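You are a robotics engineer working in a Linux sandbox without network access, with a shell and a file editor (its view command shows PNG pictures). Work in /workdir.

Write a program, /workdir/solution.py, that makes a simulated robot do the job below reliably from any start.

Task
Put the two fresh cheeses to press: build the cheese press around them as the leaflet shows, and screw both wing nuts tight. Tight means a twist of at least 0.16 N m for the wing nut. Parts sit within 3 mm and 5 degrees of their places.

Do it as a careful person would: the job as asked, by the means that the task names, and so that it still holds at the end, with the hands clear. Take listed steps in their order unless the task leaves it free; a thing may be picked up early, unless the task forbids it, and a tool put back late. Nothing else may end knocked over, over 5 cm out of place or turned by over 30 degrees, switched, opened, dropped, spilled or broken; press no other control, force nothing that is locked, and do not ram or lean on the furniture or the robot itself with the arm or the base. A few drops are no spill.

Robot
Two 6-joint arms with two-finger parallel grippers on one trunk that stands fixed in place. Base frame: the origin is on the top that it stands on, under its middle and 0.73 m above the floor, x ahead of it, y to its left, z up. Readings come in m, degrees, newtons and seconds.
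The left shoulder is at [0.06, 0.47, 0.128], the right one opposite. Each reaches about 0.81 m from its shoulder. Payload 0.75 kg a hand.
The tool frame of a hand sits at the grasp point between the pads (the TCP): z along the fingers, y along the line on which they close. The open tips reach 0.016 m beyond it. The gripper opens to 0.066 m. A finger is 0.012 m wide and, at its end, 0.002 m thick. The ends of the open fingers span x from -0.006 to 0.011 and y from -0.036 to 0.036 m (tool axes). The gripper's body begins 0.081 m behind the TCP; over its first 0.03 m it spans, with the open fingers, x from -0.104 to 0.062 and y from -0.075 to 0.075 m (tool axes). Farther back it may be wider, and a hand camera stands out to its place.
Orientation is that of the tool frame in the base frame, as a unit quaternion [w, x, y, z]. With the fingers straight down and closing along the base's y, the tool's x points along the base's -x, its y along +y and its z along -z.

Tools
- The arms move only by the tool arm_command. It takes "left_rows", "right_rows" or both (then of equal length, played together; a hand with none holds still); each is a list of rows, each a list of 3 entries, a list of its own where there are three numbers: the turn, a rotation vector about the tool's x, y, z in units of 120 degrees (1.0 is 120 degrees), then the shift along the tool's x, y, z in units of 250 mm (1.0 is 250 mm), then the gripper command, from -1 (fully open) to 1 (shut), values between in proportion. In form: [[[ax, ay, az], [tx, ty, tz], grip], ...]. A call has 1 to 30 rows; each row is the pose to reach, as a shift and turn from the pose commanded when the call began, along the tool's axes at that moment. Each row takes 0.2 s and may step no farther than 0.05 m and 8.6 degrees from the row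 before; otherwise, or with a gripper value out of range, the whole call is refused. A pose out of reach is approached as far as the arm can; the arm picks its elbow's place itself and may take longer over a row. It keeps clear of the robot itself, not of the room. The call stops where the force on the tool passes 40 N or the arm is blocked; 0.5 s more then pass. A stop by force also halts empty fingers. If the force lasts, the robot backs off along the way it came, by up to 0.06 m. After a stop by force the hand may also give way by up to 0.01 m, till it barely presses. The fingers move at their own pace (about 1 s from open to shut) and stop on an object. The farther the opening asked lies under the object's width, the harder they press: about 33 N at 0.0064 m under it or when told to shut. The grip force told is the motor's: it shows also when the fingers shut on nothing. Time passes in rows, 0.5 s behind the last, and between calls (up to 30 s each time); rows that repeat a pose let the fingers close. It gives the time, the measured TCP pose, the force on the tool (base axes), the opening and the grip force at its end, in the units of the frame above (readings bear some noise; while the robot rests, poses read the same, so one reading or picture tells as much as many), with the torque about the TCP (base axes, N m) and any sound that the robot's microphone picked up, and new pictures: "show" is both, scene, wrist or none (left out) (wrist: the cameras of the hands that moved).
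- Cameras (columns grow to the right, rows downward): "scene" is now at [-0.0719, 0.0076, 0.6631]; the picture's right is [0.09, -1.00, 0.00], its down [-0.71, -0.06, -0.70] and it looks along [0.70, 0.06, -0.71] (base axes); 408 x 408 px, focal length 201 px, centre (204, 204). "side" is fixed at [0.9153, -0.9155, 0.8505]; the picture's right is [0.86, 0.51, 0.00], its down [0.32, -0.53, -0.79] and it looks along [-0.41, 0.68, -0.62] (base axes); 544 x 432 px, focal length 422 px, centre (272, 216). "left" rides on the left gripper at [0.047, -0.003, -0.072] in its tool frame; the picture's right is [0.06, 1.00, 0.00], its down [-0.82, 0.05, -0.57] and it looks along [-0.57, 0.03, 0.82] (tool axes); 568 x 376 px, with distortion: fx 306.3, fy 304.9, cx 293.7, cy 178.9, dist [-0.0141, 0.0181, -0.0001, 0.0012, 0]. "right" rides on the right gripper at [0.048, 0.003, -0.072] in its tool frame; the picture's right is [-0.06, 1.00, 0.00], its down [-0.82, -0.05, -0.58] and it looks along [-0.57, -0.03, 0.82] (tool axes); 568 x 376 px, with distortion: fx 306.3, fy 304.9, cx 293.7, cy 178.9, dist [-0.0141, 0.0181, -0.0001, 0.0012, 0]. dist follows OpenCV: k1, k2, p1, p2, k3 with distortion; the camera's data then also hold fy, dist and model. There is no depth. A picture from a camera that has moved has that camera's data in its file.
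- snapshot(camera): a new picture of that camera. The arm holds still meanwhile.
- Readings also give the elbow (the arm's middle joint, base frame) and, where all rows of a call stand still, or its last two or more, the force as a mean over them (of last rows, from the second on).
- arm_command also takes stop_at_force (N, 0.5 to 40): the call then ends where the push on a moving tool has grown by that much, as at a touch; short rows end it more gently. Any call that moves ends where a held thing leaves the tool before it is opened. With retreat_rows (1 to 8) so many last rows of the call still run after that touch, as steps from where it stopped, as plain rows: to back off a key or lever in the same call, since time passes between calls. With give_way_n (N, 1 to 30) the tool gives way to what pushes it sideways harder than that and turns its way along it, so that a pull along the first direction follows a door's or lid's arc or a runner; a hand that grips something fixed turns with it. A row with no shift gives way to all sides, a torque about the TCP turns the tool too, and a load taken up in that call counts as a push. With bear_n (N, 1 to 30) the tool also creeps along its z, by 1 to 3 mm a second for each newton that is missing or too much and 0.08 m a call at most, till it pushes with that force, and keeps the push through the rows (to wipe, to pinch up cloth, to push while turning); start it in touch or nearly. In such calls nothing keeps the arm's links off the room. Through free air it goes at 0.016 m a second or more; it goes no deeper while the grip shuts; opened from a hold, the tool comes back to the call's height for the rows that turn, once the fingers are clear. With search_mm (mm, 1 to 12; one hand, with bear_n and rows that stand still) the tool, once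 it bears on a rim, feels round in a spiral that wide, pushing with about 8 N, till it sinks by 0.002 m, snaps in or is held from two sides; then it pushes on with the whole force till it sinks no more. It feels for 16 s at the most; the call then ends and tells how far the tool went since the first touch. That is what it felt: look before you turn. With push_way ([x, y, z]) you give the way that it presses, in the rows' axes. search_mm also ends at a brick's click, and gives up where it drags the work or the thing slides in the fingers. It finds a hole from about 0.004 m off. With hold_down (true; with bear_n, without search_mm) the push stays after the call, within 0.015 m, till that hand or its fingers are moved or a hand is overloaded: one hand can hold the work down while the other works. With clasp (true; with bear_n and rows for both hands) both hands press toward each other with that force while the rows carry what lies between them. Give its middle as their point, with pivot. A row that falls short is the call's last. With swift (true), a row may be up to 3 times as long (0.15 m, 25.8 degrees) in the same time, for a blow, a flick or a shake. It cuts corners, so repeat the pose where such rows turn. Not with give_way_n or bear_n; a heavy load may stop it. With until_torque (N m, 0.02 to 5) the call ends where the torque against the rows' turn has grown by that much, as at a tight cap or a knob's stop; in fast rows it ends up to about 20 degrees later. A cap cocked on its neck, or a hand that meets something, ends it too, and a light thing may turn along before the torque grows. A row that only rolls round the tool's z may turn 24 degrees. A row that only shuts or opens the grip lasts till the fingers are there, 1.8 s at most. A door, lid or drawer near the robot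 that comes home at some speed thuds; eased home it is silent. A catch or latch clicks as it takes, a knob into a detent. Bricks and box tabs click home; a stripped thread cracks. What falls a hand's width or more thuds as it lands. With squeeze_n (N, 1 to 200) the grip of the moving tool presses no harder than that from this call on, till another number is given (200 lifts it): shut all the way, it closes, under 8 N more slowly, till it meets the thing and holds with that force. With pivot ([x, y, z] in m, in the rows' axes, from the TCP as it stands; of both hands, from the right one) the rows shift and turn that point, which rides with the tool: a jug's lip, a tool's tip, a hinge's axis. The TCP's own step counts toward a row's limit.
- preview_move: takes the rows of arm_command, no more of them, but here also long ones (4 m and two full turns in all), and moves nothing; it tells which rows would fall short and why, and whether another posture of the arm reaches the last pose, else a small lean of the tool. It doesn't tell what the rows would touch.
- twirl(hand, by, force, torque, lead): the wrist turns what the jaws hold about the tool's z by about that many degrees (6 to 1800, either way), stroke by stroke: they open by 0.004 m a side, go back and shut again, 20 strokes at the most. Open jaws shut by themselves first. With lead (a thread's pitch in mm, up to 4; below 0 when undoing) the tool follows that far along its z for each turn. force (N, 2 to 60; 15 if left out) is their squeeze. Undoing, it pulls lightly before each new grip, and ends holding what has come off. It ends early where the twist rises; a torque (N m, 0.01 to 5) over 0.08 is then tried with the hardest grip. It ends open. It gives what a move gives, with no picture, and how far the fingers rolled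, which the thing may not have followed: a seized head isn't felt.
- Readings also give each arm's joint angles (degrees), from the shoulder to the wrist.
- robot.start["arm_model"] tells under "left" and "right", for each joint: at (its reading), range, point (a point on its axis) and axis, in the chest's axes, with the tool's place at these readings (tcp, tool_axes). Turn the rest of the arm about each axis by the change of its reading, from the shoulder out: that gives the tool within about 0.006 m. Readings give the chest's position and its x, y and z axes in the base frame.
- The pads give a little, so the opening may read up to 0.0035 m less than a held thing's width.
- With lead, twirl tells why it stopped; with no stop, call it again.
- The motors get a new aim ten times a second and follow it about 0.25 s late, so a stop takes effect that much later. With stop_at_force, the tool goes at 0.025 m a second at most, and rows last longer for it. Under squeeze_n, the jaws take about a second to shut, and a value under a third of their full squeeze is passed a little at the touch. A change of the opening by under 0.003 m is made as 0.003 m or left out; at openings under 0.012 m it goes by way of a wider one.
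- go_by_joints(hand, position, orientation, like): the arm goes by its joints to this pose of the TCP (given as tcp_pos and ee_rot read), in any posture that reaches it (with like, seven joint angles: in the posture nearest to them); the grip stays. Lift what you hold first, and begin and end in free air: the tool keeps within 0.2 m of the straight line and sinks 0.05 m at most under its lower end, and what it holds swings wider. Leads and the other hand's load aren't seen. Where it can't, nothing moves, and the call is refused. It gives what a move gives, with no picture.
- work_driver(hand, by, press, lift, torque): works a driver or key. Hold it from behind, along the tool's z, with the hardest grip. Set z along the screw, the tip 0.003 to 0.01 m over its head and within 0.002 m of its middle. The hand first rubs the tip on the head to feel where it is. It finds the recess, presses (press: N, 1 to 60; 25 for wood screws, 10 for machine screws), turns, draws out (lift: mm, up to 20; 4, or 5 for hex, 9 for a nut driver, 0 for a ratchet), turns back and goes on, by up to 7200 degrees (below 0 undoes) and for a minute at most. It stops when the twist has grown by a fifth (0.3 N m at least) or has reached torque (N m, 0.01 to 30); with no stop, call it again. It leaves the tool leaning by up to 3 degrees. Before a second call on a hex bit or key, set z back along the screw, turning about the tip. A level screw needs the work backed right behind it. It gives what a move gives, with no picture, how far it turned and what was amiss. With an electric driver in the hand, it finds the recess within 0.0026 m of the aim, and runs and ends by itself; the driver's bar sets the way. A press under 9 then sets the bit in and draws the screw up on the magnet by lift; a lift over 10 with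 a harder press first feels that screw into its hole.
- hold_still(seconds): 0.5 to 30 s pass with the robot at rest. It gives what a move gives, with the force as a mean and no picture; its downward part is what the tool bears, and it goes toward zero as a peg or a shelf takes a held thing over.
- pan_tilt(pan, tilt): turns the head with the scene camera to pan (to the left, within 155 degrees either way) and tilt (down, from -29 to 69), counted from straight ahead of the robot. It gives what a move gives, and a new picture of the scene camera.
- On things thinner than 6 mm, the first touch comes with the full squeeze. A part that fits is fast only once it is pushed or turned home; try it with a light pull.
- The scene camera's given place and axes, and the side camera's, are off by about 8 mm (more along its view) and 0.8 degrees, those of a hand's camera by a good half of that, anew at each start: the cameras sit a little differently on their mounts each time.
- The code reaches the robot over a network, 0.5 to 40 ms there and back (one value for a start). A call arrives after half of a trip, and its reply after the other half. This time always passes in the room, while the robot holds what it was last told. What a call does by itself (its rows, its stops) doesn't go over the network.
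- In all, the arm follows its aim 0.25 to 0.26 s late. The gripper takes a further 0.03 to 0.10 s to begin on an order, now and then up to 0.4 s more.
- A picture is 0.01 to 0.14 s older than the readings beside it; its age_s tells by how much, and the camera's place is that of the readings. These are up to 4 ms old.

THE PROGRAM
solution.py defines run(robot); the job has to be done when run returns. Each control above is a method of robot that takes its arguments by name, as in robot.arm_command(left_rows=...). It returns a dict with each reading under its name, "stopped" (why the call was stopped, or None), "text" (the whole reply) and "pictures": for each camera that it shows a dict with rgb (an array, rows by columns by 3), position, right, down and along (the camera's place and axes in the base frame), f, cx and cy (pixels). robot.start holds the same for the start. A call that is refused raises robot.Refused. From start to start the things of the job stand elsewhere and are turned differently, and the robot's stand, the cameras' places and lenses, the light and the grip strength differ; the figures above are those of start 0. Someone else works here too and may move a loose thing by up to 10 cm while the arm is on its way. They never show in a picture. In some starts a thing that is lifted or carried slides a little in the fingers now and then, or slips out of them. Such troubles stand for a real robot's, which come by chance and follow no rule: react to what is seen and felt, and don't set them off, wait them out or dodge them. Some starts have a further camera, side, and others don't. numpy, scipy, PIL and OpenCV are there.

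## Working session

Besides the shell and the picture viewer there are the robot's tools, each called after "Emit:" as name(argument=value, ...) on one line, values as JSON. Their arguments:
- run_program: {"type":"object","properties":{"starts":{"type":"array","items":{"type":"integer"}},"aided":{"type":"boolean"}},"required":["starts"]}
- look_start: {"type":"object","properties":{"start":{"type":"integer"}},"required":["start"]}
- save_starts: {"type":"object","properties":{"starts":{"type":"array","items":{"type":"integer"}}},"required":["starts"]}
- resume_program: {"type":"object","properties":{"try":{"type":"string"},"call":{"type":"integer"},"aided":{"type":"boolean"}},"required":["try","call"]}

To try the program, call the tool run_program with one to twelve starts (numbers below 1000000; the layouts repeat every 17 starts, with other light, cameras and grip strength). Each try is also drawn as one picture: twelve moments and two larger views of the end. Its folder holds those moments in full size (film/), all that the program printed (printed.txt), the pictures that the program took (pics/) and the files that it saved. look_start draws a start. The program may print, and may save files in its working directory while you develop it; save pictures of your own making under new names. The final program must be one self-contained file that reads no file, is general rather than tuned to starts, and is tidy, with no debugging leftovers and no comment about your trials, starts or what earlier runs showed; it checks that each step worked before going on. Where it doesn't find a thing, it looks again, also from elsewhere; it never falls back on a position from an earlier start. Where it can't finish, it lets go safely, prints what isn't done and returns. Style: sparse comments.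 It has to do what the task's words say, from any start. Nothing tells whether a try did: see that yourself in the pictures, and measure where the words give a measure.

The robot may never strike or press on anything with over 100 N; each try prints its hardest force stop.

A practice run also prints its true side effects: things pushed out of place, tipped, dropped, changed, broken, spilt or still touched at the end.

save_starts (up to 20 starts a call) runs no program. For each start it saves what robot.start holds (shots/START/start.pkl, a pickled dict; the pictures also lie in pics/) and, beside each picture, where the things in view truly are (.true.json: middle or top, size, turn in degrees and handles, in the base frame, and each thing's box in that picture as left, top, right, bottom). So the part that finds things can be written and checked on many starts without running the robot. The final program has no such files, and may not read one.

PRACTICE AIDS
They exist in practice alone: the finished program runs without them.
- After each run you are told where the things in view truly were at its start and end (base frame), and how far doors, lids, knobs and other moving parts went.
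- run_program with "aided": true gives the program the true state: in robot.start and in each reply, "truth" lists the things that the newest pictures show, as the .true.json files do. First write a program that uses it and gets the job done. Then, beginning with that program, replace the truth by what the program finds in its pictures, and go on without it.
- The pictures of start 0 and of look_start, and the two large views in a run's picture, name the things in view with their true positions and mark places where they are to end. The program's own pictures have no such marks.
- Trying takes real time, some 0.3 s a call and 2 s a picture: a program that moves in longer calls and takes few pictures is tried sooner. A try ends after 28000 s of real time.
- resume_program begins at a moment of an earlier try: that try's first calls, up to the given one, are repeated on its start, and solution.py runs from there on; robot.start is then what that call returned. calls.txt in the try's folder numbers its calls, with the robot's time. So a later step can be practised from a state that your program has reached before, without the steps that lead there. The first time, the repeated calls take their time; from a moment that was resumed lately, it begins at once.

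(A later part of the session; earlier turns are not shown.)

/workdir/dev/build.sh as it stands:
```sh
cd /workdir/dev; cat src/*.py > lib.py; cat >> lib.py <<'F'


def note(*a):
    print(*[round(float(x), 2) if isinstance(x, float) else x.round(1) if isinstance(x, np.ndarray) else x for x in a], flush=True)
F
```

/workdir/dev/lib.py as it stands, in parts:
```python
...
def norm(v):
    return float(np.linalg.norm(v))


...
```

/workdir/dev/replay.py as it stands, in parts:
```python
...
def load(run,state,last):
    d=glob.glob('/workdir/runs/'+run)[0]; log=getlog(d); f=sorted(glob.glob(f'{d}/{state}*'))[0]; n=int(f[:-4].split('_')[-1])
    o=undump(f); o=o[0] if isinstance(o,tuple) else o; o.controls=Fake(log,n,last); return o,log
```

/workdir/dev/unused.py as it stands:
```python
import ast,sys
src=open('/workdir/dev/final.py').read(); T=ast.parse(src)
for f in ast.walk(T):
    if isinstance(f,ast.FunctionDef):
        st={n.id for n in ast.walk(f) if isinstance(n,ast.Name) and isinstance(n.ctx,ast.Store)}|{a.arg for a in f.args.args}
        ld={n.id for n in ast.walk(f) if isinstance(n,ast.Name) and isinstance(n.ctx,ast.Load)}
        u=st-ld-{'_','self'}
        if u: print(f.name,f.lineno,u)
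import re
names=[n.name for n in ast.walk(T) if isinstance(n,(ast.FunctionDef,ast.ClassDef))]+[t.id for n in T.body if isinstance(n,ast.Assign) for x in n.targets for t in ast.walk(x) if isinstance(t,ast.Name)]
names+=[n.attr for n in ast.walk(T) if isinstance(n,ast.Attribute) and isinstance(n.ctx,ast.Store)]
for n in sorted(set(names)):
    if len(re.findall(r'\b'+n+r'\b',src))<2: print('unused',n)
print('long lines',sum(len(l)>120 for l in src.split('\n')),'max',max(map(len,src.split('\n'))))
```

Emit:
run_program(starts=[165,166,168,170,171,172,173,174,175], aided=true)

```text
start 165: the program ran to its end; ended at 1518 s after 673 calls; force stops 0; side effects: none; picture: runs/062_start165/film.png
truly, at the start (base frame, m): cheese press base middle [0.434, 0.032, 0.08], turned -149.0 degrees; whey pan middle [0.352, -0.407, 0.019], turned -91.0 degrees; press bar middle [0.444, -0.232, 0.019], turned 1.0 degrees; cheese hoop middle [0.573, 0.25, 0.034], turned 90.0 degrees; fresh cheese middle [0.468, 0.212, 0.025], turned -51.0 degrees; cheese follower middle [0.371, 0.22, 0.028], turned -13.0 degrees; press spring middle [0.537, -0.409, 0.025], turned -94.0 degrees; spring collar middle [0.596, -0.339, 0.015], turned 96.0 degrees; cheese hoop middle [0.609, 0.346, 0.034], turned -136.0 degrees; fresh cheese middle [0.304, 0.381, 0.02], turned -8.0 degrees; cheese follower middle [0.411, 0.379, 0.028], turned 175.0 degrees; press spring middle [0.473, -0.427, 0.025], turned 99.0 degrees; spring collar middle [0.589, -0.404, 0.015], turned -175.0 degrees; wing nut middle [0.605, -0.24, 0.018], turned 15.0 degrees; wing nut middle [0.434, -0.13, 0.008], turned -123.0 degrees; leaflet middle [0.16, -0.051, 0.133], turned 89.0 degrees
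truly, at the end (base frame, m): cheese press base middle [0.357, -0.009, 0.08], turned -92.0 degrees; whey pan middle [0.356, -0.009, 0.027], turned -92.0 degrees; press bar middle [0.357, -0.008, 0.101], turned 88.0 degrees; cheese hoop middle [0.354, -0.049, 0.046], turned 53.0 degrees; fresh cheese middle [0.355, -0.049, 0.041], turned -96.0 degrees; cheese follower middle [0.355, -0.049, 0.074], turned -124.0 degrees; press spring middle [0.355, -0.11, 0.125], turned -30.0 degrees; spring collar middle [0.361, 0.093, 0.145], turned 67.0 degrees; cheese hoop middle [0.358, 0.03, 0.046], turned -81.0 degrees; fresh cheese middle [0.357, 0.031, 0.041], turned 81.0 degrees; cheese follower middle [0.358, 0.031, 0.074], turned -126.0 degrees; press spring middle [0.361, 0.093, 0.125], turned -145.0 degrees; spring collar middle [0.354, -0.111, 0.145], turned -147.0 degrees; wing nut middle [0.36, 0.093, 0.162], turned -164.0 degrees; wing nut middle [0.353, -0.111, 0.162], turned 140.0 degrees; press bar board middle [0.472, -0.312, 0.009], turned 96.0 degrees

start 166: the program ran to its end; ended at 1915 s after 836 calls; force stops 0; side effects: none; picture: runs/062_start166/film.png
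truly, at the start (base frame, m): cheese press base middle [0.459, -0.055, 0.08], turned 92.0 degrees; whey pan middle [0.466, -0.405, 0.019], turned -180.0 degrees; press bar middle [0.441, -0.31, 0.019], turned 10.0 degrees; cheese hoop middle [0.399, 0.185, 0.034], turned 42.0 degrees; fresh cheese middle [0.498, 0.116, 0.022], turned -167.0 degrees; cheese follower middle [0.564, 0.225, 0.028], turned -175.0 degrees; press spring middle [0.623, -0.325, 0.025], turned -105.0 degrees; spring collar middle [0.602, -0.485, 0.012], turned -132.0 degrees; cheese hoop middle [0.633, 0.315, 0.034], turned 167.0 degrees; fresh cheese middle [0.532, 0.354, 0.025], turned 22.0 degrees; cheese follower middle [0.377, 0.284, 0.024], turned -57.0 degrees; press spring middle [0.419, -0.474, 0.025], turned 10.0 degrees; spring collar middle [0.615, -0.394, 0.015], turned 3.0 degrees; wing nut middle [0.659, -0.401, 0.018], turned -64.0 degrees; wing nut middle [0.42, -0.227, 0.008], turned 136.0 degrees; leaflet middle [0.212, 0.044, 0.133], turned 93.0 degrees
truly, at the end (base frame, m): cheese press base middle [0.395, -0.024, 0.08], turned 94.0 degrees; whey pan middle [0.395, -0.025, 0.027], turned 94.0 degrees; press bar middle [0.395, -0.024, 0.101], turned -86.0 degrees; cheese hoop middle [0.397, -0.065, 0.046], turned 59.0 degrees; fresh cheese middle [0.399, -0.065, 0.041], turned 156.0 degrees; cheese follower middle [0.398, -0.065, 0.074], turned 125.0 degrees; press spring middle [0.386, 0.077, 0.125], turned -82.0 degrees; spring collar middle [0.402, -0.126, 0.145], turned -70.0 degrees; cheese hoop middle [0.392, 0.014, 0.046], turned 124.0 degrees; fresh cheese middle [0.392, 0.013, 0.041], turned -111.0 degrees; cheese follower middle [0.393, 0.013, 0.074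], turned 126.0 degrees; press spring middle [0.402, -0.126, 0.125], turned -51.0 degrees; spring collar middle [0.386, 0.077, 0.145], turned 94.0 degrees; wing nut middle [0.387, 0.077, 0.162], turned 146.0 degrees; wing nut middle [0.402, -0.126, 0.162], turned -77.0 degrees; press bar board middle [0.521, -0.36, 0.009], turned 90.0 degrees

start 168: the program ran to its end; ended at 1713 s after 740 calls; force stops 0; side effects: none; picture: runs/062_start168/film.png
truly, at the start (base frame, m): cheese press base middle [0.459, -0.057, 0.08], turned 111.0 degrees; whey pan middle [0.43, -0.395, 0.019], turned -163.0 degrees; press bar middle [0.511, -0.286, 0.019], turned -175.0 degrees; cheese hoop middle [0.696, 0.148, 0.03], turned 73.0 degrees; fresh cheese middle [0.504, 0.182, 0.025], turned 84.0 degrees; cheese follower middle [0.415, 0.134, 0.028], turned -27.0 degrees; press spring middle [0.645, -0.445, 0.025], turned 95.0 degrees; spring collar middle [0.641, -0.395, 0.015], turned 95.0 degrees; cheese hoop middle [0.699, 0.348, 0.03], turned -56.0 degrees; fresh cheese middle [0.515, 0.359, 0.025], turned -137.0 degrees; cheese follower middle [0.432, 0.33, 0.028], turned -155.0 degrees; press spring middle [0.516, -0.478, 0.025], turned 84.0 degrees; spring collar middle [0.556, -0.425, 0.015], turned 159.0 degrees; wing nut middle [0.562, -0.482, 0.018], turned 38.0 degrees; wing nut middle [0.584, -0.348, 0.021], turned 95.0 degrees; leaflet middle [0.199, -0.052, 0.133], turned 89.0 degrees
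truly, at the end (base frame, m): cheese press base middle [0.379, -0.039, 0.08], turned 88.0 degrees; whey pan middle [0.378, -0.039, 0.027], turned 88.0 degrees; press bar middle [0.379, -0.038, 0.101], turned -92.0 degrees; cheese hoop middle [0.377, -0.08, 0.046], turned -29.0 degrees; fresh cheese middle [0.377, -0.081, 0.041], turned 1.0 degrees; cheese follower middle [0.378, -0.08, 0.074], turned -41.0 degrees; press spring middle [0.377, -0.14, 0.125], turned 57.0 degrees; spring collar middle [0.376, -0.141, 0.145], turned 73.0 degrees; cheese hoop middle [0.38, 0.0, 0.046], turned -43.0 degrees; fresh cheese middle [0.38, 0.0, 0.041], turned 117.0 degrees; cheese follower middle [0.379, -0.001, 0.074], turned 101.0 degrees; press spring middle [0.383, 0.064, 0.125], turned -102.0 degrees; spring collar middle [0.383, 0.063, 0.145], turned 148.0 degrees; wing nut middle [0.376, -0.141, 0.162], turned 46.0 degrees; wing nut middle [0.382, 0.063, 0.162], turned 129.0 degrees; press bar board middle [0.517, -0.366, 0.009], turned 95.0 degrees

start 170: the program ran to its end; ended at 1716 s after 759 calls; force stops 0; side effects: none; picture: runs/062_start170/film.png
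truly, at the start (base frame, m): cheese press base middle [0.473, 0.076, 0.08], turned 9.0 degrees; whey pan middle [0.465, -0.286, 0.019], turned 179.0 degrees; press bar middle [0.438, -0.101, 0.016], turned 163.0 degrees; cheese hoop middle [0.674, 0.23, 0.03], turned 153.0 degrees; fresh cheese middle [0.555, 0.247, 0.025], turned -55.0 degrees; cheese follower middle [0.453, 0.292, 0.028], turned 30.0 degrees; press spring middle [0.599, -0.348, 0.025], turned -118.0 degrees; spring collar middle [0.506, -0.368, 0.012], turned 7.0 degrees; cheese hoop middle [0.69, 0.403, 0.03], turned 1.0 degrees; fresh cheese middle [0.495, 0.443, 0.025], turned -135.0 degrees; cheese follower middle [0.385, 0.393, 0.028], turned -63.0 degrees; press spring middle [0.646, -0.379, 0.015], turned -113.0 degrees; spring collar middle [0.588, -0.284, 0.015], turned 89.0 degrees; wing nut middle [0.634, -0.264, 0.018], turned -90.0 degrees; wing nut middle [0.506, -0.205, 0.018], turned -13.0 degrees; leaflet middle [0.18, 0.088, 0.133], turned 91.0 degrees
truly, at the end (base frame, m): cheese press base middle [0.375, 0.081, 0.08], turned 81.0 degrees; whey pan middle [0.375, 0.082, 0.027], turned -99.0 degrees; press bar middle [0.375, 0.081, 0.101], turned 81.0 degrees; cheese hoop middle [0.369, 0.042, 0.046], turned 23.0 degrees; fresh cheese middle [0.369, 0.042, 0.041], turned 74.0 degrees; cheese follower middle [0.37, 0.041, 0.074], turned -131.0 degrees; press spring middle [0.392, 0.182, 0.125], turned 138.0 degrees; spring collar middle [0.359, -0.02, 0.145], turned 139.0 degrees; cheese hoop middle [0.382, 0.121, 0.046], turned 25.0 degrees; fresh cheese middle [0.383, 0.12, 0.041], turned 69.0 degrees; cheese follower middle [0.382, 0.12, 0.074], turned -21.0 degrees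; press spring middle [0.358, -0.018, 0.125], turned -67.0 degrees; spring collar middle [0.391, 0.182, 0.145], turned 56.0 degrees; wing nut middle [0.359, -0.019, 0.162], turned 162.0 degrees; wing nut middle [0.391, 0.182, 0.162], turned -157.0 degrees; cheese hoop board middle [0.516, 0.342, 0.005], turned 88.0 degrees

start 171: the program ran to its end; ended at 1619 s after 718 calls; force stops 0; side effects: none; picture: runs/062_start171/film.png
truly, at the start (base frame, m): cheese press base middle [0.459, 0.063, 0.08], turned -169.0 degrees; whey pan middle [0.399, -0.274, 0.019], turned -89.0 degrees; press bar middle [0.47, -0.118, 0.015], turned -1.0 degrees; cheese hoop middle [0.619, 0.286, 0.034], turned 82.0 degrees; fresh cheese middle [0.524, 0.218, 0.022], turned -153.0 degrees; cheese follower middle [0.41, 0.353, 0.028], turned -148.0 degrees; press spring middle [0.487, -0.272, 0.025], turned -177.0 degrees; spring collar middle [0.629, -0.183, 0.015], turned -177.0 degrees; cheese hoop middle [0.633, 0.385, 0.034], turned 82.0 degrees; fresh cheese middle [0.536, 0.399, 0.025], turned 82.0 degrees; cheese follower middle [0.441, 0.444, 0.028], turned -56.0 degrees; press spring middle [0.612, -0.329, 0.025], turned -91.0 degrees; spring collar middle [0.537, -0.379, 0.011], turned 122.0 degrees; wing nut middle [0.541, -0.279, 0.018], turned -178.0 degrees; wing nut middle [0.529, -0.212, 0.018], turned -129.0 degrees; leaflet middle [0.189, 0.146, 0.133], turned 85.0 degrees
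truly, at the end (base frame, m): cheese press base middle [0.369, 0.049, 0.08], turned -90.0 degrees; whey pan middle [0.369, 0.049, 0.027], turned 89.0 degrees; press bar middle [0.368, 0.05, 0.101], turned -90.0 degrees; cheese hoop middle [0.369, 0.009, 0.046], turned 70.0 degrees; fresh cheese middle [0.371, 0.009, 0.041], turned -179.0 degrees; cheese follower middle [0.369, 0.009, 0.074], turned -55.0 degrees; press spring middle [0.369, 0.151, 0.125], turned -59.0 degrees; spring collar middle [0.369, 0.151, 0.145], turned -111.0 degrees; cheese hoop middle [0.369, 0.089, 0.046], turned 19.0 degrees; fresh cheese middle [0.37, 0.088, 0.041], turned -46.0 degrees; cheese follower middle [0.368, 0.09, 0.074], turned -63.0 degrees; press spring middle [0.369, -0.051, 0.125], turned -2.0 degrees; spring collar middle [0.368, -0.052, 0.145], turned -139.0 degrees; wing nut middle [0.368, -0.053, 0.162], turned 46.0 degrees; wing nut middle [0.369, 0.151, 0.162], turned 130.0 degrees; cheese hoop board middle [0.529, 0.35, 0.005], turned 82.0 degrees

start 172: the program ran to its end; ended at 1579 s after 721 calls; force stops 0; side effects: none; picture: runs/062_start172/film.png
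truly, at the start (base frame, m): cheese press base middle [0.438, -0.075, 0.08], turned 152.0 degrees; whey pan middle [0.381, -0.461, 0.019], turned 37.0 degrees; press bar middle [0.468, -0.271, 0.019], turned -173.0 degrees; cheese hoop middle [0.636, 0.146, 0.03], turned -47.0 degrees; fresh cheese middle [0.458, 0.164, 0.025], turned -54.0 degrees; cheese follower middle [0.404, 0.264, 0.028], turned 169.0 degrees; press spring middle [0.591, -0.482, 0.01], turned -175.0 degrees; spring collar middle [0.569, -0.377, 0.015], turned 95.0 degrees; cheese hoop middle [0.602, 0.257, 0.034], turned -129.0 degrees; fresh cheese middle [0.483, 0.289, 0.025], turned 161.0 degrees; cheese follower middle [0.426, 0.368, 0.028], turned 107.0 degrees; press spring middle [0.522, -0.431, 0.025], turned 95.0 degrees; spring collar middle [0.517, -0.382, 0.015], turned 95.0 degrees; wing nut middle [0.565, -0.325, 0.021], turned 95.0 degrees; wing nut middle [0.377, -0.333, 0.018], turned -47.0 degrees; leaflet middle [0.169, -0.1, 0.133], turned 92.0 degrees
truly, at the end (base frame, m): cheese press base middle [0.356, -0.014, 0.08], turned 86.0 degrees; whey pan middle [0.356, -0.014, 0.027], turned -94.0 degrees; press bar middle [0.356, -0.013, 0.101], turned -94.0 degrees; cheese hoop middle [0.353, -0.053, 0.046], turned -121.0 degrees; fresh cheese middle [0.355, -0.053, 0.041], turned 14.0 degrees; cheese follower middle [0.353, -0.053, 0.074], turned 23.0 degrees; press spring middle [0.351, -0.115, 0.125], turned -64.0 degrees; spring collar middle [0.349, -0.115, 0.145], turned 138.0 degrees; cheese hoop middle [0.359, 0.026, 0.046], turned -122.0 degrees; fresh cheese middle [0.36, 0.024, 0.041], turned 175.0 degrees; cheese follower middle [0.36, 0.026, 0.074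], turned -158.0 degrees; press spring middle [0.363, 0.087, 0.125], turned -141.0 degrees; spring collar middle [0.363, 0.088, 0.145], turned -154.0 degrees; wing nut middle [0.349, -0.116, 0.162], turned 142.0 degrees; wing nut middle [0.363, 0.088, 0.162], turned -161.0 degrees; press bar board middle [0.447, -0.347, 0.009], turned 95.0 degrees

start 173: the program ran to its end; ended at 1485 s after 665 calls; force stops 0; side effects: none; picture: runs/062_start173/film.png
truly, at the start (base frame, m): cheese press base middle [0.469, 0.004, 0.08], turned 172.0 degrees; whey pan middle [0.387, -0.334, 0.019], turned 144.0 degrees; press bar middle [0.562, -0.151, 0.019], turned -2.0 degrees; cheese hoop middle [0.623, 0.3, 0.034], turned 90.0 degrees; fresh cheese middle [0.598, 0.177, 0.015], turned -7.0 degrees; cheese follower middle [0.448, 0.249, 0.028], turned -34.0 degrees; press spring middle [0.518, -0.383, 0.015], turned 43.0 degrees; spring collar middle [0.591, -0.361, 0.015], turned -179.0 degrees; cheese hoop middle [0.359, 0.461, 0.029], turned -168.0 degrees; fresh cheese middle [0.617, 0.411, 0.025], turned 16.0 degrees; cheese follower middle [0.401, 0.368, 0.028], turned -175.0 degrees; press spring middle [0.567, -0.318, 0.025], turned -125.0 degrees; spring collar middle [0.634, -0.353, 0.015], turned 89.0 degrees; wing nut middle [0.648, -0.237, 0.021], turned 91.0 degrees; wing nut middle [0.516, -0.219, 0.018], turned 2.0 degrees; leaflet middle [0.201, 0.048, 0.133], turned 93.0 degrees
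truly, at the end (base frame, m): cheese press base middle [0.393, 0.024, 0.08], turned 88.0 degrees; whey pan middle [0.393, 0.024, 0.027], turned 88.0 degrees; press bar middle [0.393, 0.024, 0.101], turned 88.0 degrees; cheese hoop middle [0.392, -0.016, 0.046], turned 20.0 degrees; fresh cheese middle [0.391, -0.016, 0.041], turned -39.0 degrees; cheese follower middle [0.393, -0.016, 0.074], turned -110.0 degrees; press spring middle [0.391, -0.079, 0.125], turned -10.0 degrees; spring collar middle [0.397, 0.126, 0.145], turned -161.0 degrees; cheese hoop middle [0.395, 0.064, 0.046], turned 61.0 degrees; fresh cheese middle [0.395, 0.062, 0.041], turned 55.0 degrees; cheese follower middle [0.395, 0.065, 0.074], turned -120.0 degrees; press spring middle [0.396, 0.125, 0.125], turned -3.0 degrees; spring collar middle [0.39, -0.079, 0.145], turned 133.0 degrees; wing nut middle [0.389, -0.078, 0.162], turned 107.0 degrees; wing nut middle [0.397, 0.126, 0.162], turned -161.0 degrees; cheese hoop board middle [0.525, 0.35, 0.005], turned 90.0 degrees

start 174: the program ran to its end; ended at 1579 s after 702 calls; force stops 0; side effects: none; picture: runs/062_start174/film.png
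truly, at the start (base frame, m): cheese press base middle [0.431, -0.056, 0.08], turned 114.0 degrees; whey pan middle [0.451, -0.408, 0.019], turned -173.0 degrees; press bar middle [0.49, -0.277, 0.019], turned -173.0 degrees; cheese hoop middle [0.641, 0.12, 0.032], turned -159.0 degrees; fresh cheese middle [0.548, 0.187, 0.025], turned -144.0 degrees; cheese follower middle [0.427, 0.2, 0.028], turned 90.0 degrees; press spring middle [0.63, -0.431, 0.025], turned 97.0 degrees; spring collar middle [0.624, -0.381, 0.015], turned 97.0 degrees; cheese hoop middle [0.681, 0.357, 0.03], turned 114.0 degrees; fresh cheese middle [0.533, 0.365, 0.025], turned -134.0 degrees; cheese follower middle [0.474, 0.276, 0.028], turned 154.0 degrees; press spring middle [0.53, -0.496, 0.009], turned 10.0 degrees; spring collar middle [0.572, -0.388, 0.015], turned 97.0 degrees; wing nut middle [0.592, -0.482, 0.008], turned 58.0 degrees; wing nut middle [0.566, -0.336, 0.021], turned 97.0 degrees; leaflet middle [0.183, 0.002, 0.133], turned 97.0 degrees
truly, at the end (base frame, m): cheese press base middle [0.389, -0.021, 0.08], turned 88.0 degrees; whey pan middle [0.39, -0.021, 0.027], turned 88.0 degrees; press bar middle [0.389, -0.021, 0.101], turned -92.0 degrees; cheese hoop middle [0.388, -0.062, 0.046], turned 167.0 degrees; fresh cheese middle [0.387, -0.061, 0.041], turned 166.0 degrees; cheese follower middle [0.389, -0.061, 0.074], turned 175.0 degrees; press spring middle [0.394, 0.082, 0.125], turned 84.0 degrees; spring collar middle [0.385, -0.122, 0.145], turned 126.0 degrees; cheese hoop middle [0.392, 0.019, 0.046], turned 130.0 degrees; fresh cheese middle [0.393, 0.02, 0.041], turned 70.0 degrees; cheese follower middle [0.392, 0.018, 0.074], turned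 -172.0 degrees; press spring middle [0.385, -0.124, 0.125], turned 115.0 degrees; spring collar middle [0.394, 0.081, 0.145], turned 61.0 degrees; wing nut middle [0.385, -0.122, 0.162], turned 139.0 degrees; wing nut middle [0.393, 0.081, 0.162], turned 169.0 degrees; press bar board middle [0.5, -0.356, 0.009], turned 97.0 degrees

start 175: the program ran to its end; ended at 1606 s after 698 calls; force stops 0; side effects: none; picture: runs/062_start175/film.png
truly, at the start (base frame, m): cheese press base middle [0.476, -0.056, 0.08], turned -26.0 degrees; whey pan middle [0.436, -0.448, 0.019], turned 91.0 degrees; press bar middle [0.479, -0.261, 0.019], turned -180.0 degrees; cheese hoop middle [0.386, 0.372, 0.03], turned 68.0 degrees; fresh cheese middle [0.588, 0.167, 0.025], turned -66.0 degrees; cheese follower middle [0.426, 0.193, 0.028], turned 86.0 degrees; press spring middle [0.532, -0.463, 0.025], turned 102.0 degrees; spring collar middle [0.554, -0.383, 0.015], turned 94.0 degrees; cheese hoop middle [0.654, 0.335, 0.034], turned 31.0 degrees; fresh cheese middle [0.506, 0.292, 0.025], turned -173.0 degrees; cheese follower middle [0.433, 0.293, 0.028], turned 86.0 degrees; press spring middle [0.664, -0.438, 0.025], turned 99.0 degrees; spring collar middle [0.51, -0.39, 0.015], turned 103.0 degrees; wing nut middle [0.637, -0.369, 0.018], turned 120.0 degrees; wing nut middle [0.495, -0.205, 0.008], turned -164.0 degrees; leaflet middle [0.188, 0.027, 0.133], turned 82.0 degrees
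truly, at the end (base frame, m): cheese press base middle [0.378, -0.026, 0.08], turned -96.0 degrees; whey pan middle [0.378, -0.026, 0.027], turned 83.0 degrees; press bar middle [0.379, -0.026, 0.101], turned -97.0 degrees; cheese hoop middle [0.374, -0.065, 0.046], turned -137.0 degrees; fresh cheese middle [0.375, -0.064, 0.041], turned -131.0 degrees; cheese follower middle [0.373, -0.065, 0.074], turned 136.0 degrees; press spring middle [0.391, 0.074, 0.125], turned 50.0 degrees; spring collar middle [0.367, -0.127, 0.145], turned 28.0 degrees; cheese hoop middle [0.383, 0.013, 0.046], turned 21.0 degrees; fresh cheese middle [0.384, 0.013, 0.041], turned 47.0 degrees; cheese follower middle [0.383, 0.014, 0.074], turned 30.0 degrees; press spring middle [0.368, -0.128, 0.125], turned 65.0 degrees; spring collar middle [0.39, 0.075, 0.145], turned 85.0 degrees; wing nut middle [0.366, -0.127, 0.162], turned 134.0 degrees; wing nut middle [0.389, 0.075, 0.162], turned 106.0 degrees; press bar board middle [0.525, -0.35, 0.009], turned 90.0 degrees
```

```bash
cd /workdir/runs; for d in 062_start*; do echo "$d: $(awk '/^== /{k=$3} /RECOVER/{$1="";printf "%s:%s; ", k,substr($0,1,60)}' $d/notes.txt | cut -c1-600)"; done; cd ../dev; python - <<'F'
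import pickle,glob
D=pickle.load(open('/workdir/runs/062_start174/log.pkl','rb'))
L=[e for e in D['log'] if e['r'].get('truth')]
t=L[-1]['r']['truth']; print(len(L),type(t))
import json; print(json.dumps(t if isinstance(t,list) else t,default=str)[:1500])
F
```

```text
062_start165: 
062_start166: press: the base has not reached its place; follower: stopped in row 6 (left hand): the held thing left the tool;; spring: stopped in row 6 (right hand): the held thing left the tool; collar: a collar is not where it should be; wing: a wing nut is not where it should be; wing: a wing nut is not where it should be; 
062_start168: hoop: a hoop is not where it should be; spring: a wing nut is not where it should be; collar: stopped in row 12 (right hand): the held thing left the too; wing: stopped in row 7 (right hand): the held thing left the tool; 
062_start170: cheese: stopped in row 12 (left hand): the held thing left the tool; cheese: stopped in row 7 (left hand): the held thing left the tool;; spring: the spring cannot be put in as it is held; 
062_start171: 
062_start172: 
062_start173: hoop: a hoop is not where it should be; collar: the collar cannot be put in as it is held; 
062_start174: 
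062_start175: 
703 <class 'list'>
[{"name": "cheese press base", "centre": [0.389, -0.021, 0.08], "size": [0.25, 0.12, 0.161], "yaw": 88.0, "tilt": 0, "foot_top_z": [0.0, 0.161]}, {"name": "whey pan", "centre": [0.39, -0.021, 0.027], "size": [0.17, 0.09, 0.018], "yaw": 88.0, "tilt": 0, "foot_top_z": [0.018, 0.036]}, {"name": "press bar", "centre": [0.389, -0.021, 0.101], "size": [0.24, 0.03, 0.018], "yaw": -92.0, "tilt": 0, "foot_top_z": [0.092, 0.11]}, {"name": "cheese hoop", "centre": [0.388, -0.062, 0.046], "size": [0.06, 0.06, 0.048], "yaw": 167.0, "tilt": 0, "foot_top_z": [0.022, 0.07]}, {"name": "fresh cheese", "centre": [0.387, -0.061, 0.041], "size": [0.051, 0.051, 0.03], "yaw": 166.0, "tilt": 0, "foot_top_z": [0.026, 0.056]}, {"name": "cheese follower", "centre": [0.389, -0.061, 0.074], "size": [0.052, 0.052, 0.036], "yaw": 175.0, "tilt": 0, "foot_top_z": [0.056, 0.092]}, {"name": "press spring", "centre": [0.394, 0.082, 0.125], "size": [0.02, 0.02, 0.03], "yaw": 84.0, "tilt": 0, "foot_top_z": [0.11, 0.14]}, {"name": "spring collar", "centre": [0.385, -0.122, 0.145], "size": [0.024, 0.024, 0.01], "yaw": 126.0, "tilt": 0, "foot_top_z": [0.14, 0.15]}, {"name": "cheese hoop", "centre": [0.392, 0.019, 0.046], "size": [0.06, 0.06, 0.048], "yaw": 130.0, "tilt": 0, "foot_top_z": [0.022, 0.07]}, {"name": "fresh cheese", "centre": [0.393, 0.02, 0.041], "size": [0.051, 0.051, 0.03], "yaw": 70.0, "tilt": 0, "foot_top_z": [0.026, 0.056]}, {"name": "cheese follower", "centre": [0.392, 0.018, 0.074], "size": [0.05
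```

```bash
cd /workdir/dev; cat > t98.py <<'F'
import pickle,glob,sys,numpy as np
rows={}
for f in [g for p in sys.argv[1:] for g in sorted(glob.glob(f'/workdir/runs/{p}/log.pkl'))]:
    D=pickle.load(open(f,'rb')); T=None
    for e in D['log'][::-1]:
        t=e['r'].get('truth') or []
        if sum(x['name']=='wing nut' and abs(x['centre'][2]-.162)<.002 for x in t)==2 and sum(x['name'] in('cheese hoop','fresh cheese','cheese follower','press spring','spring collar','whey pan','press bar','cheese press base') for x in t)==13: T=t; break
    if T is None: print(f,'none'); continue
    P=lambda n:np.array(sorted([x['centre'][:2] for x in T if x['name']==n],key=lambda c:c[1]))*1000
    nuts=P('wing nut'); c=(nuts.sum(0)+P('cheese press base')[0]*2)/4; d=nuts[1]-nuts[0]; d/=np.linalg.norm(d); R=np.array([d,[-d[1],d[0]]])
    off={n:(P(n)-c)@R.T-np.array([[s*x,0] for s in ((-1,1) if x else (1,))]) for n,x in (('whey pan',0),('cheese hoop',39.5),('fresh cheese',39.5),('cheese follower',39.5),('press bar',0),('press spring',102),('spring collar',102))}
    off['cheese-hoop']=off['fresh cheese']-off['cheese hoop']; off['foll-hoop']=off['cheese follower']-off['cheese hoop']; off['hoop-pan']=off['cheese hoop']-off['whey pan']
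    for k,v in off.items(): rows.setdefault(k,[]).extend(v)
    print(f.split('/')[-2],' '.join(k.split()[-1][:6]+' '+'/'.join('%.1f'%np.linalg.norm(x) for x in v) for k,v in off.items()),'tilt',max(min(x['tilt'],180-x['tilt']) for x in T if 'tilt' in x and x['name']!='leaflet'))
    del D
for k,v in rows.items(): v=np.array(v); n=np.linalg.norm(v,axis=1); print(k,'mean',v.mean(0).round(1),'sd',v.std(0).round(1),'max %.1f'%n.max(),'>2.5: %d/%d'%((n>2.5).sum(),len(n)))
F
python t98.py "051_*" "059_*" "062_*"
```

```text
051_start141 pan 0.8 hoop 0.9/1.7 cheese 1.0/3.7 follow 1.9/2.7 bar 0.8 spring 2.3/1.7 collar 0.4/0.3 cheese 1.0/2.0 foll-h 1.4/1.0 hoop-p 0.7/1.0 tilt 0
/workdir/runs/051_start143/log.pkl none
051_start146 pan 0.8 hoop 1.2/0.8 cheese 1.4/1.4 follow 2.0/1.7 bar 1.1 spring 1.8/0.3 collar 0.5/1.3 cheese 2.0/2.0 foll-h 1.0/1.0 hoop-p 0.6/0.6 tilt 0
051_start147 pan 0.8 hoop 0.4/0.3 cheese 2.4/1.5 follow 1.9/1.7 bar 1.3 spring 2.4/2.0 collar 0.9/0.7 cheese 2.0/1.4 foll-h 1.4/1.4 hoop-p 0.4/0.6 tilt 0
051_start148 pan 1.0 hoop 0.9/0.8 cheese 0.9/0.7 follow 0.8/0.9 bar 0.0 spring 2.2/2.0 collar 0.2/1.2 cheese 0.0/1.4 foll-h 1.0/1.0 hoop-p 0.8/0.9 tilt 0
051_start149 pan 0.2 hoop 0.8/1.0 cheese 2.5/1.9 follow 1.5/1.0 bar 1.0 spring 1.0/2.0 collar 1.0/0.7 cheese 2.2/1.4 foll-h 1.4/1.0 hoop-p 0.7/0.8 tilt 0
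/workdir/runs/051_start150/log.pkl none
051_start151 pan 0.8 hoop 0.6/1.0 cheese 0.9/1.0 follow 1.7/1.3 bar 0.8 spring 1.5/2.1 collar 0.7/1.3 cheese 1.0/0.0 foll-h 1.4/1.0 hoop-p 0.6/0.5 tilt 0
/workdir/runs/051_start152/log.pkl none
059_start155 pan 0.2 hoop 0.7/0.5 cheese 2.6/1.5 follow 0.7/0.5 bar 0.2 spring 1.3/0.3 collar 0.9/1.2 cheese 2.2/1.0 foll-h 0.0/1.0 hoop-p 0.6/0.5 tilt 0
059_start156 pan 0.8 hoop 0.5/0.6 cheese 1.5/0.6 follow 0.5/1.5 bar 1.0 spring 2.4/3.0 collar 1.1/1.2 cheese 1.0/0.0 foll-h 0.0/1.0 hoop-p 0.8/0.6 tilt 0
059_start157 pan 0.0 hoop 0.7/0.8 cheese 0.7/0.8 follow 1.5/1.6 bar 1.0 spring 2.3/2.3 collar 1.0/1.0 cheese 1.0/0.0 foll-h 1.0/1.4 hoop-p 0.7/0.8 tilt 0
/workdir/runs/059_start159/log.pkl none
059_start160 pan 0.2 hoop 1.6/0.9 cheese 2.3/0.9 follow 2.3/1.7 bar 0.8 spring 0.2/1.7 collar 0.8/0.7 cheese 1.0/0.0 foll-h 1.0/1.0 hoop-p 1.5/0.8 tilt 0
059_start161 pan 1.2 hoop 1.5/1.2 cheese 2.7/2.6 follow 1.4/2.3 bar 0.8 spring 1.5/2.5 collar 0.1/0.6 cheese 2.2/1.4 foll-h 1.0/1.4 hoop-p 0.7/0.8 tilt 0
059_start162 pan 0.8 hoop 1.0/1.7 cheese 0.6/1.7 follow 1.0/2.2 bar 0.2 spring 1.1/1.1 collar 0.3/1.1 cheese 1.0/0.0 foll-h 1.0/1.0 hoop-p 0.6/1.0 tilt 0
059_start163 pan 1.0 hoop 0.6/0.5 cheese 2.0/1.3 follow 1.4/0.5 bar 1.2 spring 1.0/1.6 collar 0.3/0.3 cheese 1.4/1.4 foll-h 1.0/1.0 hoop-p 0.8/0.6 tilt 0
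059_start164 pan 1.0 hoop 0.7/0.5 cheese 1.1/1.9 follow 2.0/1.5 bar 1.0 spring 1.5/1.3 collar 0.9/1.0 cheese 1.0/1.4 foll-h 1.4/1.4 hoop-p 0.5/0.9 tilt 0
059_start167 pan 0.4 hoop 1.2/1.8 cheese 0.2/1.8 follow 2.7/2.8 bar 1.1 spring 0.5/2.1 collar 0.5/1.2 cheese 1.4/1.0 foll-h 1.4/1.0 hoop-p 1.3/1.5 tilt 0
/workdir/runs/059_start169/log.pkl none
062_start165 pan 0.8 hoop 1.5/0.5 cheese 0.7/1.2 follow 0.7/0.5 bar 1.0 spring 2.0/0.8 collar 0.8/0.8 cheese 1.0/1.4 foll-h 1.0/1.0 hoop-p 0.8/0.8 tilt 0
062_start166 pan 0.8 hoop 1.5/1.2 cheese 1.9/2.1 follow 1.4/2.4 bar 0.4 spring 0.3/1.3 collar 0.3/1.3 cheese 2.0/1.0 foll-h 1.0/1.4 hoop-p 1.1/0.4 tilt 0
062_start168 pan 1.0 hoop 1.7/0.5 cheese 2.7/0.5 follow 1.5/1.9 bar 1.0 spring 1.4/1.4 collar 0.0/1.0 cheese 1.0/0.0 foll-h 1.0/1.4 hoop-p 1.5/1.0 tilt 0
062_start170 pan 0.8 hoop 0.3/1.1 cheese 0.3/1.8 follow 1.7/0.8 bar 0.2 spring 1.8/1.0 collar 0.5/0.0 cheese 0.0/1.4 foll-h 1.4/1.0 hoop-p 1.0/0.8 tilt 0
062_start171 pan 0.2 hoop 0.7/0.5 cheese 2.5/1.2 follow 0.7/1.8 bar 1.2 spring 2.1/0.2 collar 1.0/0.2 cheese 2.0/1.4 foll-h 0.0/1.4 hoop-p 0.5/0.5 tilt 0
062_start172 pan 0.0 hoop 0.5/0.7 cheese 1.8/1.9 follow 0.5/1.4 bar 1.0 spring 2.1/0.8 collar 0.8/0.2 cheese 2.0/2.2 foll-h 0.0/1.0 hoop-p 0.5/0.7 tilt 0
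062_start173 pan 0.0 hoop 0.8/0.7 cheese 0.7/1.5 follow 1.6/1.6 bar 0.0 spring 2.3/1.4 collar 1.5/0.1 cheese 1.0/2.0 foll-h 1.0/1.0 hoop-p 0.8/0.7 tilt 0
062_start174 pan 1.0 hoop 1.9/1.5 cheese 0.9/2.8 follow 1.7/1.6 bar 0.2 spring 1.3/1.3 collar 0.7/1.0 cheese 1.4/1.4 foll-h 1.4/1.0 hoop-p 1.6/0.7 tilt 0
062_start175 pan 0.2 hoop 0.8/0.8 cheese 2.1/1.8 follow 0.4/1.1 bar 1.2 spring 1.9/2.2 collar 0.9/0.8 cheese 1.4/1.0 foll-h 1.0/1.0 hoop-p 0.5/0.6 tilt 0
whey pan mean [-0.1  0.1] sd [0.5 0.5] max 1.2 >2.5: 0/24
cheese hoop mean [-0.3 -0.2] sd [0.6 0.7] max 1.9 >2.5: 0/48
fresh cheese mean [-0.4 -0.5] sd [1.  1.2] max 3.7 >2.5: 7/48
cheese follower mean [-0.3 -0.4] sd [1.  1.1] max 2.8 >2.5: 3/48
press bar mean [ 0.3 -0.2] sd [0.6 0.5] max 1.3 >2.5: 0/24
press spring mean [-0.2 -0.6] sd [1.1 1.1] max 3.0 >2.5: 2/48
spring collar mean [-0.1 -0.1] sd [0.5 0.6] max 1.5 >2.5: 0/48
cheese-hoop mean [-0.2 -0.3] sd [0.9 1. ] max 2.2 >2.5: 0/48
foll-hoop mean [-0.1 -0.2] sd [0.8 0.7] max 1.4 >2.5: 0/48
hoop-pan mean [-0.2 -0.3] sd [0.6 0.5] max 1.6 >2.5: 0/48
```

```bash
cd /workdir/runs; grep -v candidate 062_start166/notes.txt | grep -B9 -A4 "RECOVER \(the base\|a collar\|a wing\)" | cut -c1-140; echo ------; grep -v candidate 062_start173/notes.txt | grep -B7 -A3 "RECOVER" | cut -c1-140;  echo ------; grep -v candidate 062_start170/notes.txt | grep -B7 -A3 "RECOVER the spring" | cut -c1-140
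```

```text
   approach 0.73 [ 0.  -0.1 -0.  -0.  -0.  -0. ]
   approach 0.74 [ 0.  -0.1 -0.1 -0.  -0.  -0. ]
   approach 0.83 [ 0.   0.1  0.   0.  -0.  -0. ]
   approach 0.83 [ 0.   0.1  0.   0.  -0.  -0. ]
   widths [0.0076, 0.0076]
   hanging 0.4 [ 5.8  0.3 33.8  0.   0.  -1.4] [ 5.9  0.3 33.7  0.   0.  -1.4]
      base [74.9 57.6 81.2 54. ]
   base [13.5 -2.1  0.2 -0.  -0.1 -2.9]
.py", line 2098, in place_base call 40
   RECOVER the base has not reached its place
== 0 press base call 44
   inspect 0.69 1
   rod left 0.93
   rod right 0.52
--
      look [ 0.5 -0.3 12.8 -0.7 -0.1 -0.5]
   aside 0.6 above -4.6
   down  [-0.2 -0.3  0.6 -0.   0.   0. ]
      base [91.1 18.  91.2 23.1 85.9 50. ]
   confirm 0.73 0.74 aside 0.4 height -0.4 [-0.3 -0.3 -0.4 -0.1  0.  -0. ] [-0.3 -0.3 -0.5 -1.   0.2  0. ]
   took 104s cpu 8s
== 12 collar call 441
   inspect 0.01 1
lib.py", line 1636, in inspect call 444
   RECOVER a collar is not where it should be
   verify 1.15 1.06 [ 576.1 -566.8    5.8]
== 12 collar call 455
   inspect 0.84 1
   direct 0.61 right
--
   width 10.6
   hold 0.50 1
   picked [ 0.2  0.9  1.8 -6.7 -3.6  3. ]
   hold 0.49 1
   set down 0.55 [ 240.  -480.    10.5] [-0.3  0.8  0.4  0.4  0.5 -3.3]
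   took 53s cpu 8s
== 13 wing nut call 500
   inspect 0.17 1
lib.py", line 1636, in inspect call 502
   RECOVER a wing nut is not where it should be
   verify 0.65 0.7 [ 664.9 -406.2   19.5]
== 13 wing nut call 513
   inspect 0.46 1
   direct 7.07 right
   approach 0.51 [-0.  -0.1  0.   0.1 -0.2 -0. ]
   approach 0.40 [ 0.  -0.   0.   0.1 -0.2  0. ]
   width 0.0
ev/lib.py", line 1694, in pick call 519
   RECOVER a wing nut is not where it should be
   verify 0.71 0.66 [ 699.8 -380.7   10.6]
== 13 wing nut call 530
      shifted wing nut [51.2 52.2 66.6] [-1.6  0.1 -0.9 -2.2 -6.9 -1. ]
   inspect 0.66 1
------
   aside 1.2 above -0.9
      base [92.9 14.9 92.1 18.5 72.4 72.4]
   confirm 0.66 0.66 aside 1.2 height -0.1 [-0.4  0.9 -0.5 -0.3  0.2 -0.3] [-0.4  1.  -0.6 -0.3  0.2 -0.3]
   took 67s cpu 9s
== 2 hoop call 63
   inspect 0.03 1
lib.py", line 1636, in inspect call 65
   RECOVER a hoop is not where it should be
   verify 1.17 1.12 [552.1 305.7  34.2]
== 2 hoop call 73
   inspect 0.90 1
--
   approach 0.81 [ 0.  0. -0. -0.  0.  0.]
   approach 0.79 [-0.   0.   0.  -0.   0.1 -0. ]
   width 22.3
      shifted collar [ 97.6  98.7 108.8] [ 0.5  0.8 -0.6  1.5 -2.1  0.1]
   hold 0.82 1
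   picked [ 0.2 -0.3  1.9  0.2  6.5 -0.1]
/lib.py", line 1797, in insert call 333
   RECOVER the collar cannot be put in as it is held
   hold 0.83 1
   set down 0.95 [389.8  20.6 115.3] [-0.8  0.2 -2.1  0.2  1.1 -0. ]
== 11 collar call 344
------
   direct 6.4 right
   approach 0.69 [-0.   0.   0.   0.  -0.2 -0. ]
   approach 0.68 [ 0.  -0.   0.   0.2 -0.3  0. ]
   width 18.7
   hold 0.60 1
   picked [ 0.1 -0.2  0.6 -0.1  2.5 -0.1]
/lib.py", line 1797, in insert call 317
   RECOVER the spring cannot be put in as it is held
   hold 0.65 1
   set down 0.77 [387.  116.9 125. ] [-0.2 -0.3 -3.   1.1 -0.9 -0. ]
== 9 spring call 330
```

```bash
cd /workdir/dev; export OMP_NUM_THREADS=1 OPENBLAS_NUM_THREADS=1; bash build.sh; bash make.sh; python unused.py; awk 'length>120' final.py; wc -l final.py; cat make.sh; ls src
```

```text
  2264  13889 110981 final.py
long lines 0 max 120
2264 final.py
cd /workdir/dev; cat src/*.py | grep -v '^ *note(' | cat -s > /tmp/sol.py
python - <<'F'
import re,ast
s=open('/tmp/sol.py').read()
s=re.sub(r'\n+(?=(class |def |# -----))',r'\n\n\n',s)
s=re.sub(r'(# -{20,}[^\n]*)\n+(?=\S)',lambda m:m.group(1)+'\n\n',s)
ast.parse(s); open('/workdir/dev/final.py','w').write(s.rstrip()+'\n')
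F
wc final.py
a_geom.py
b_shapes.py
c_kinds.py
d_arm.py
e_view.py
f_belief.py
g_motion.py
h_look.py
h_seek.py
i_grip.py
i_handle.py
j_press.py
k_screw.py
l_job.py
```

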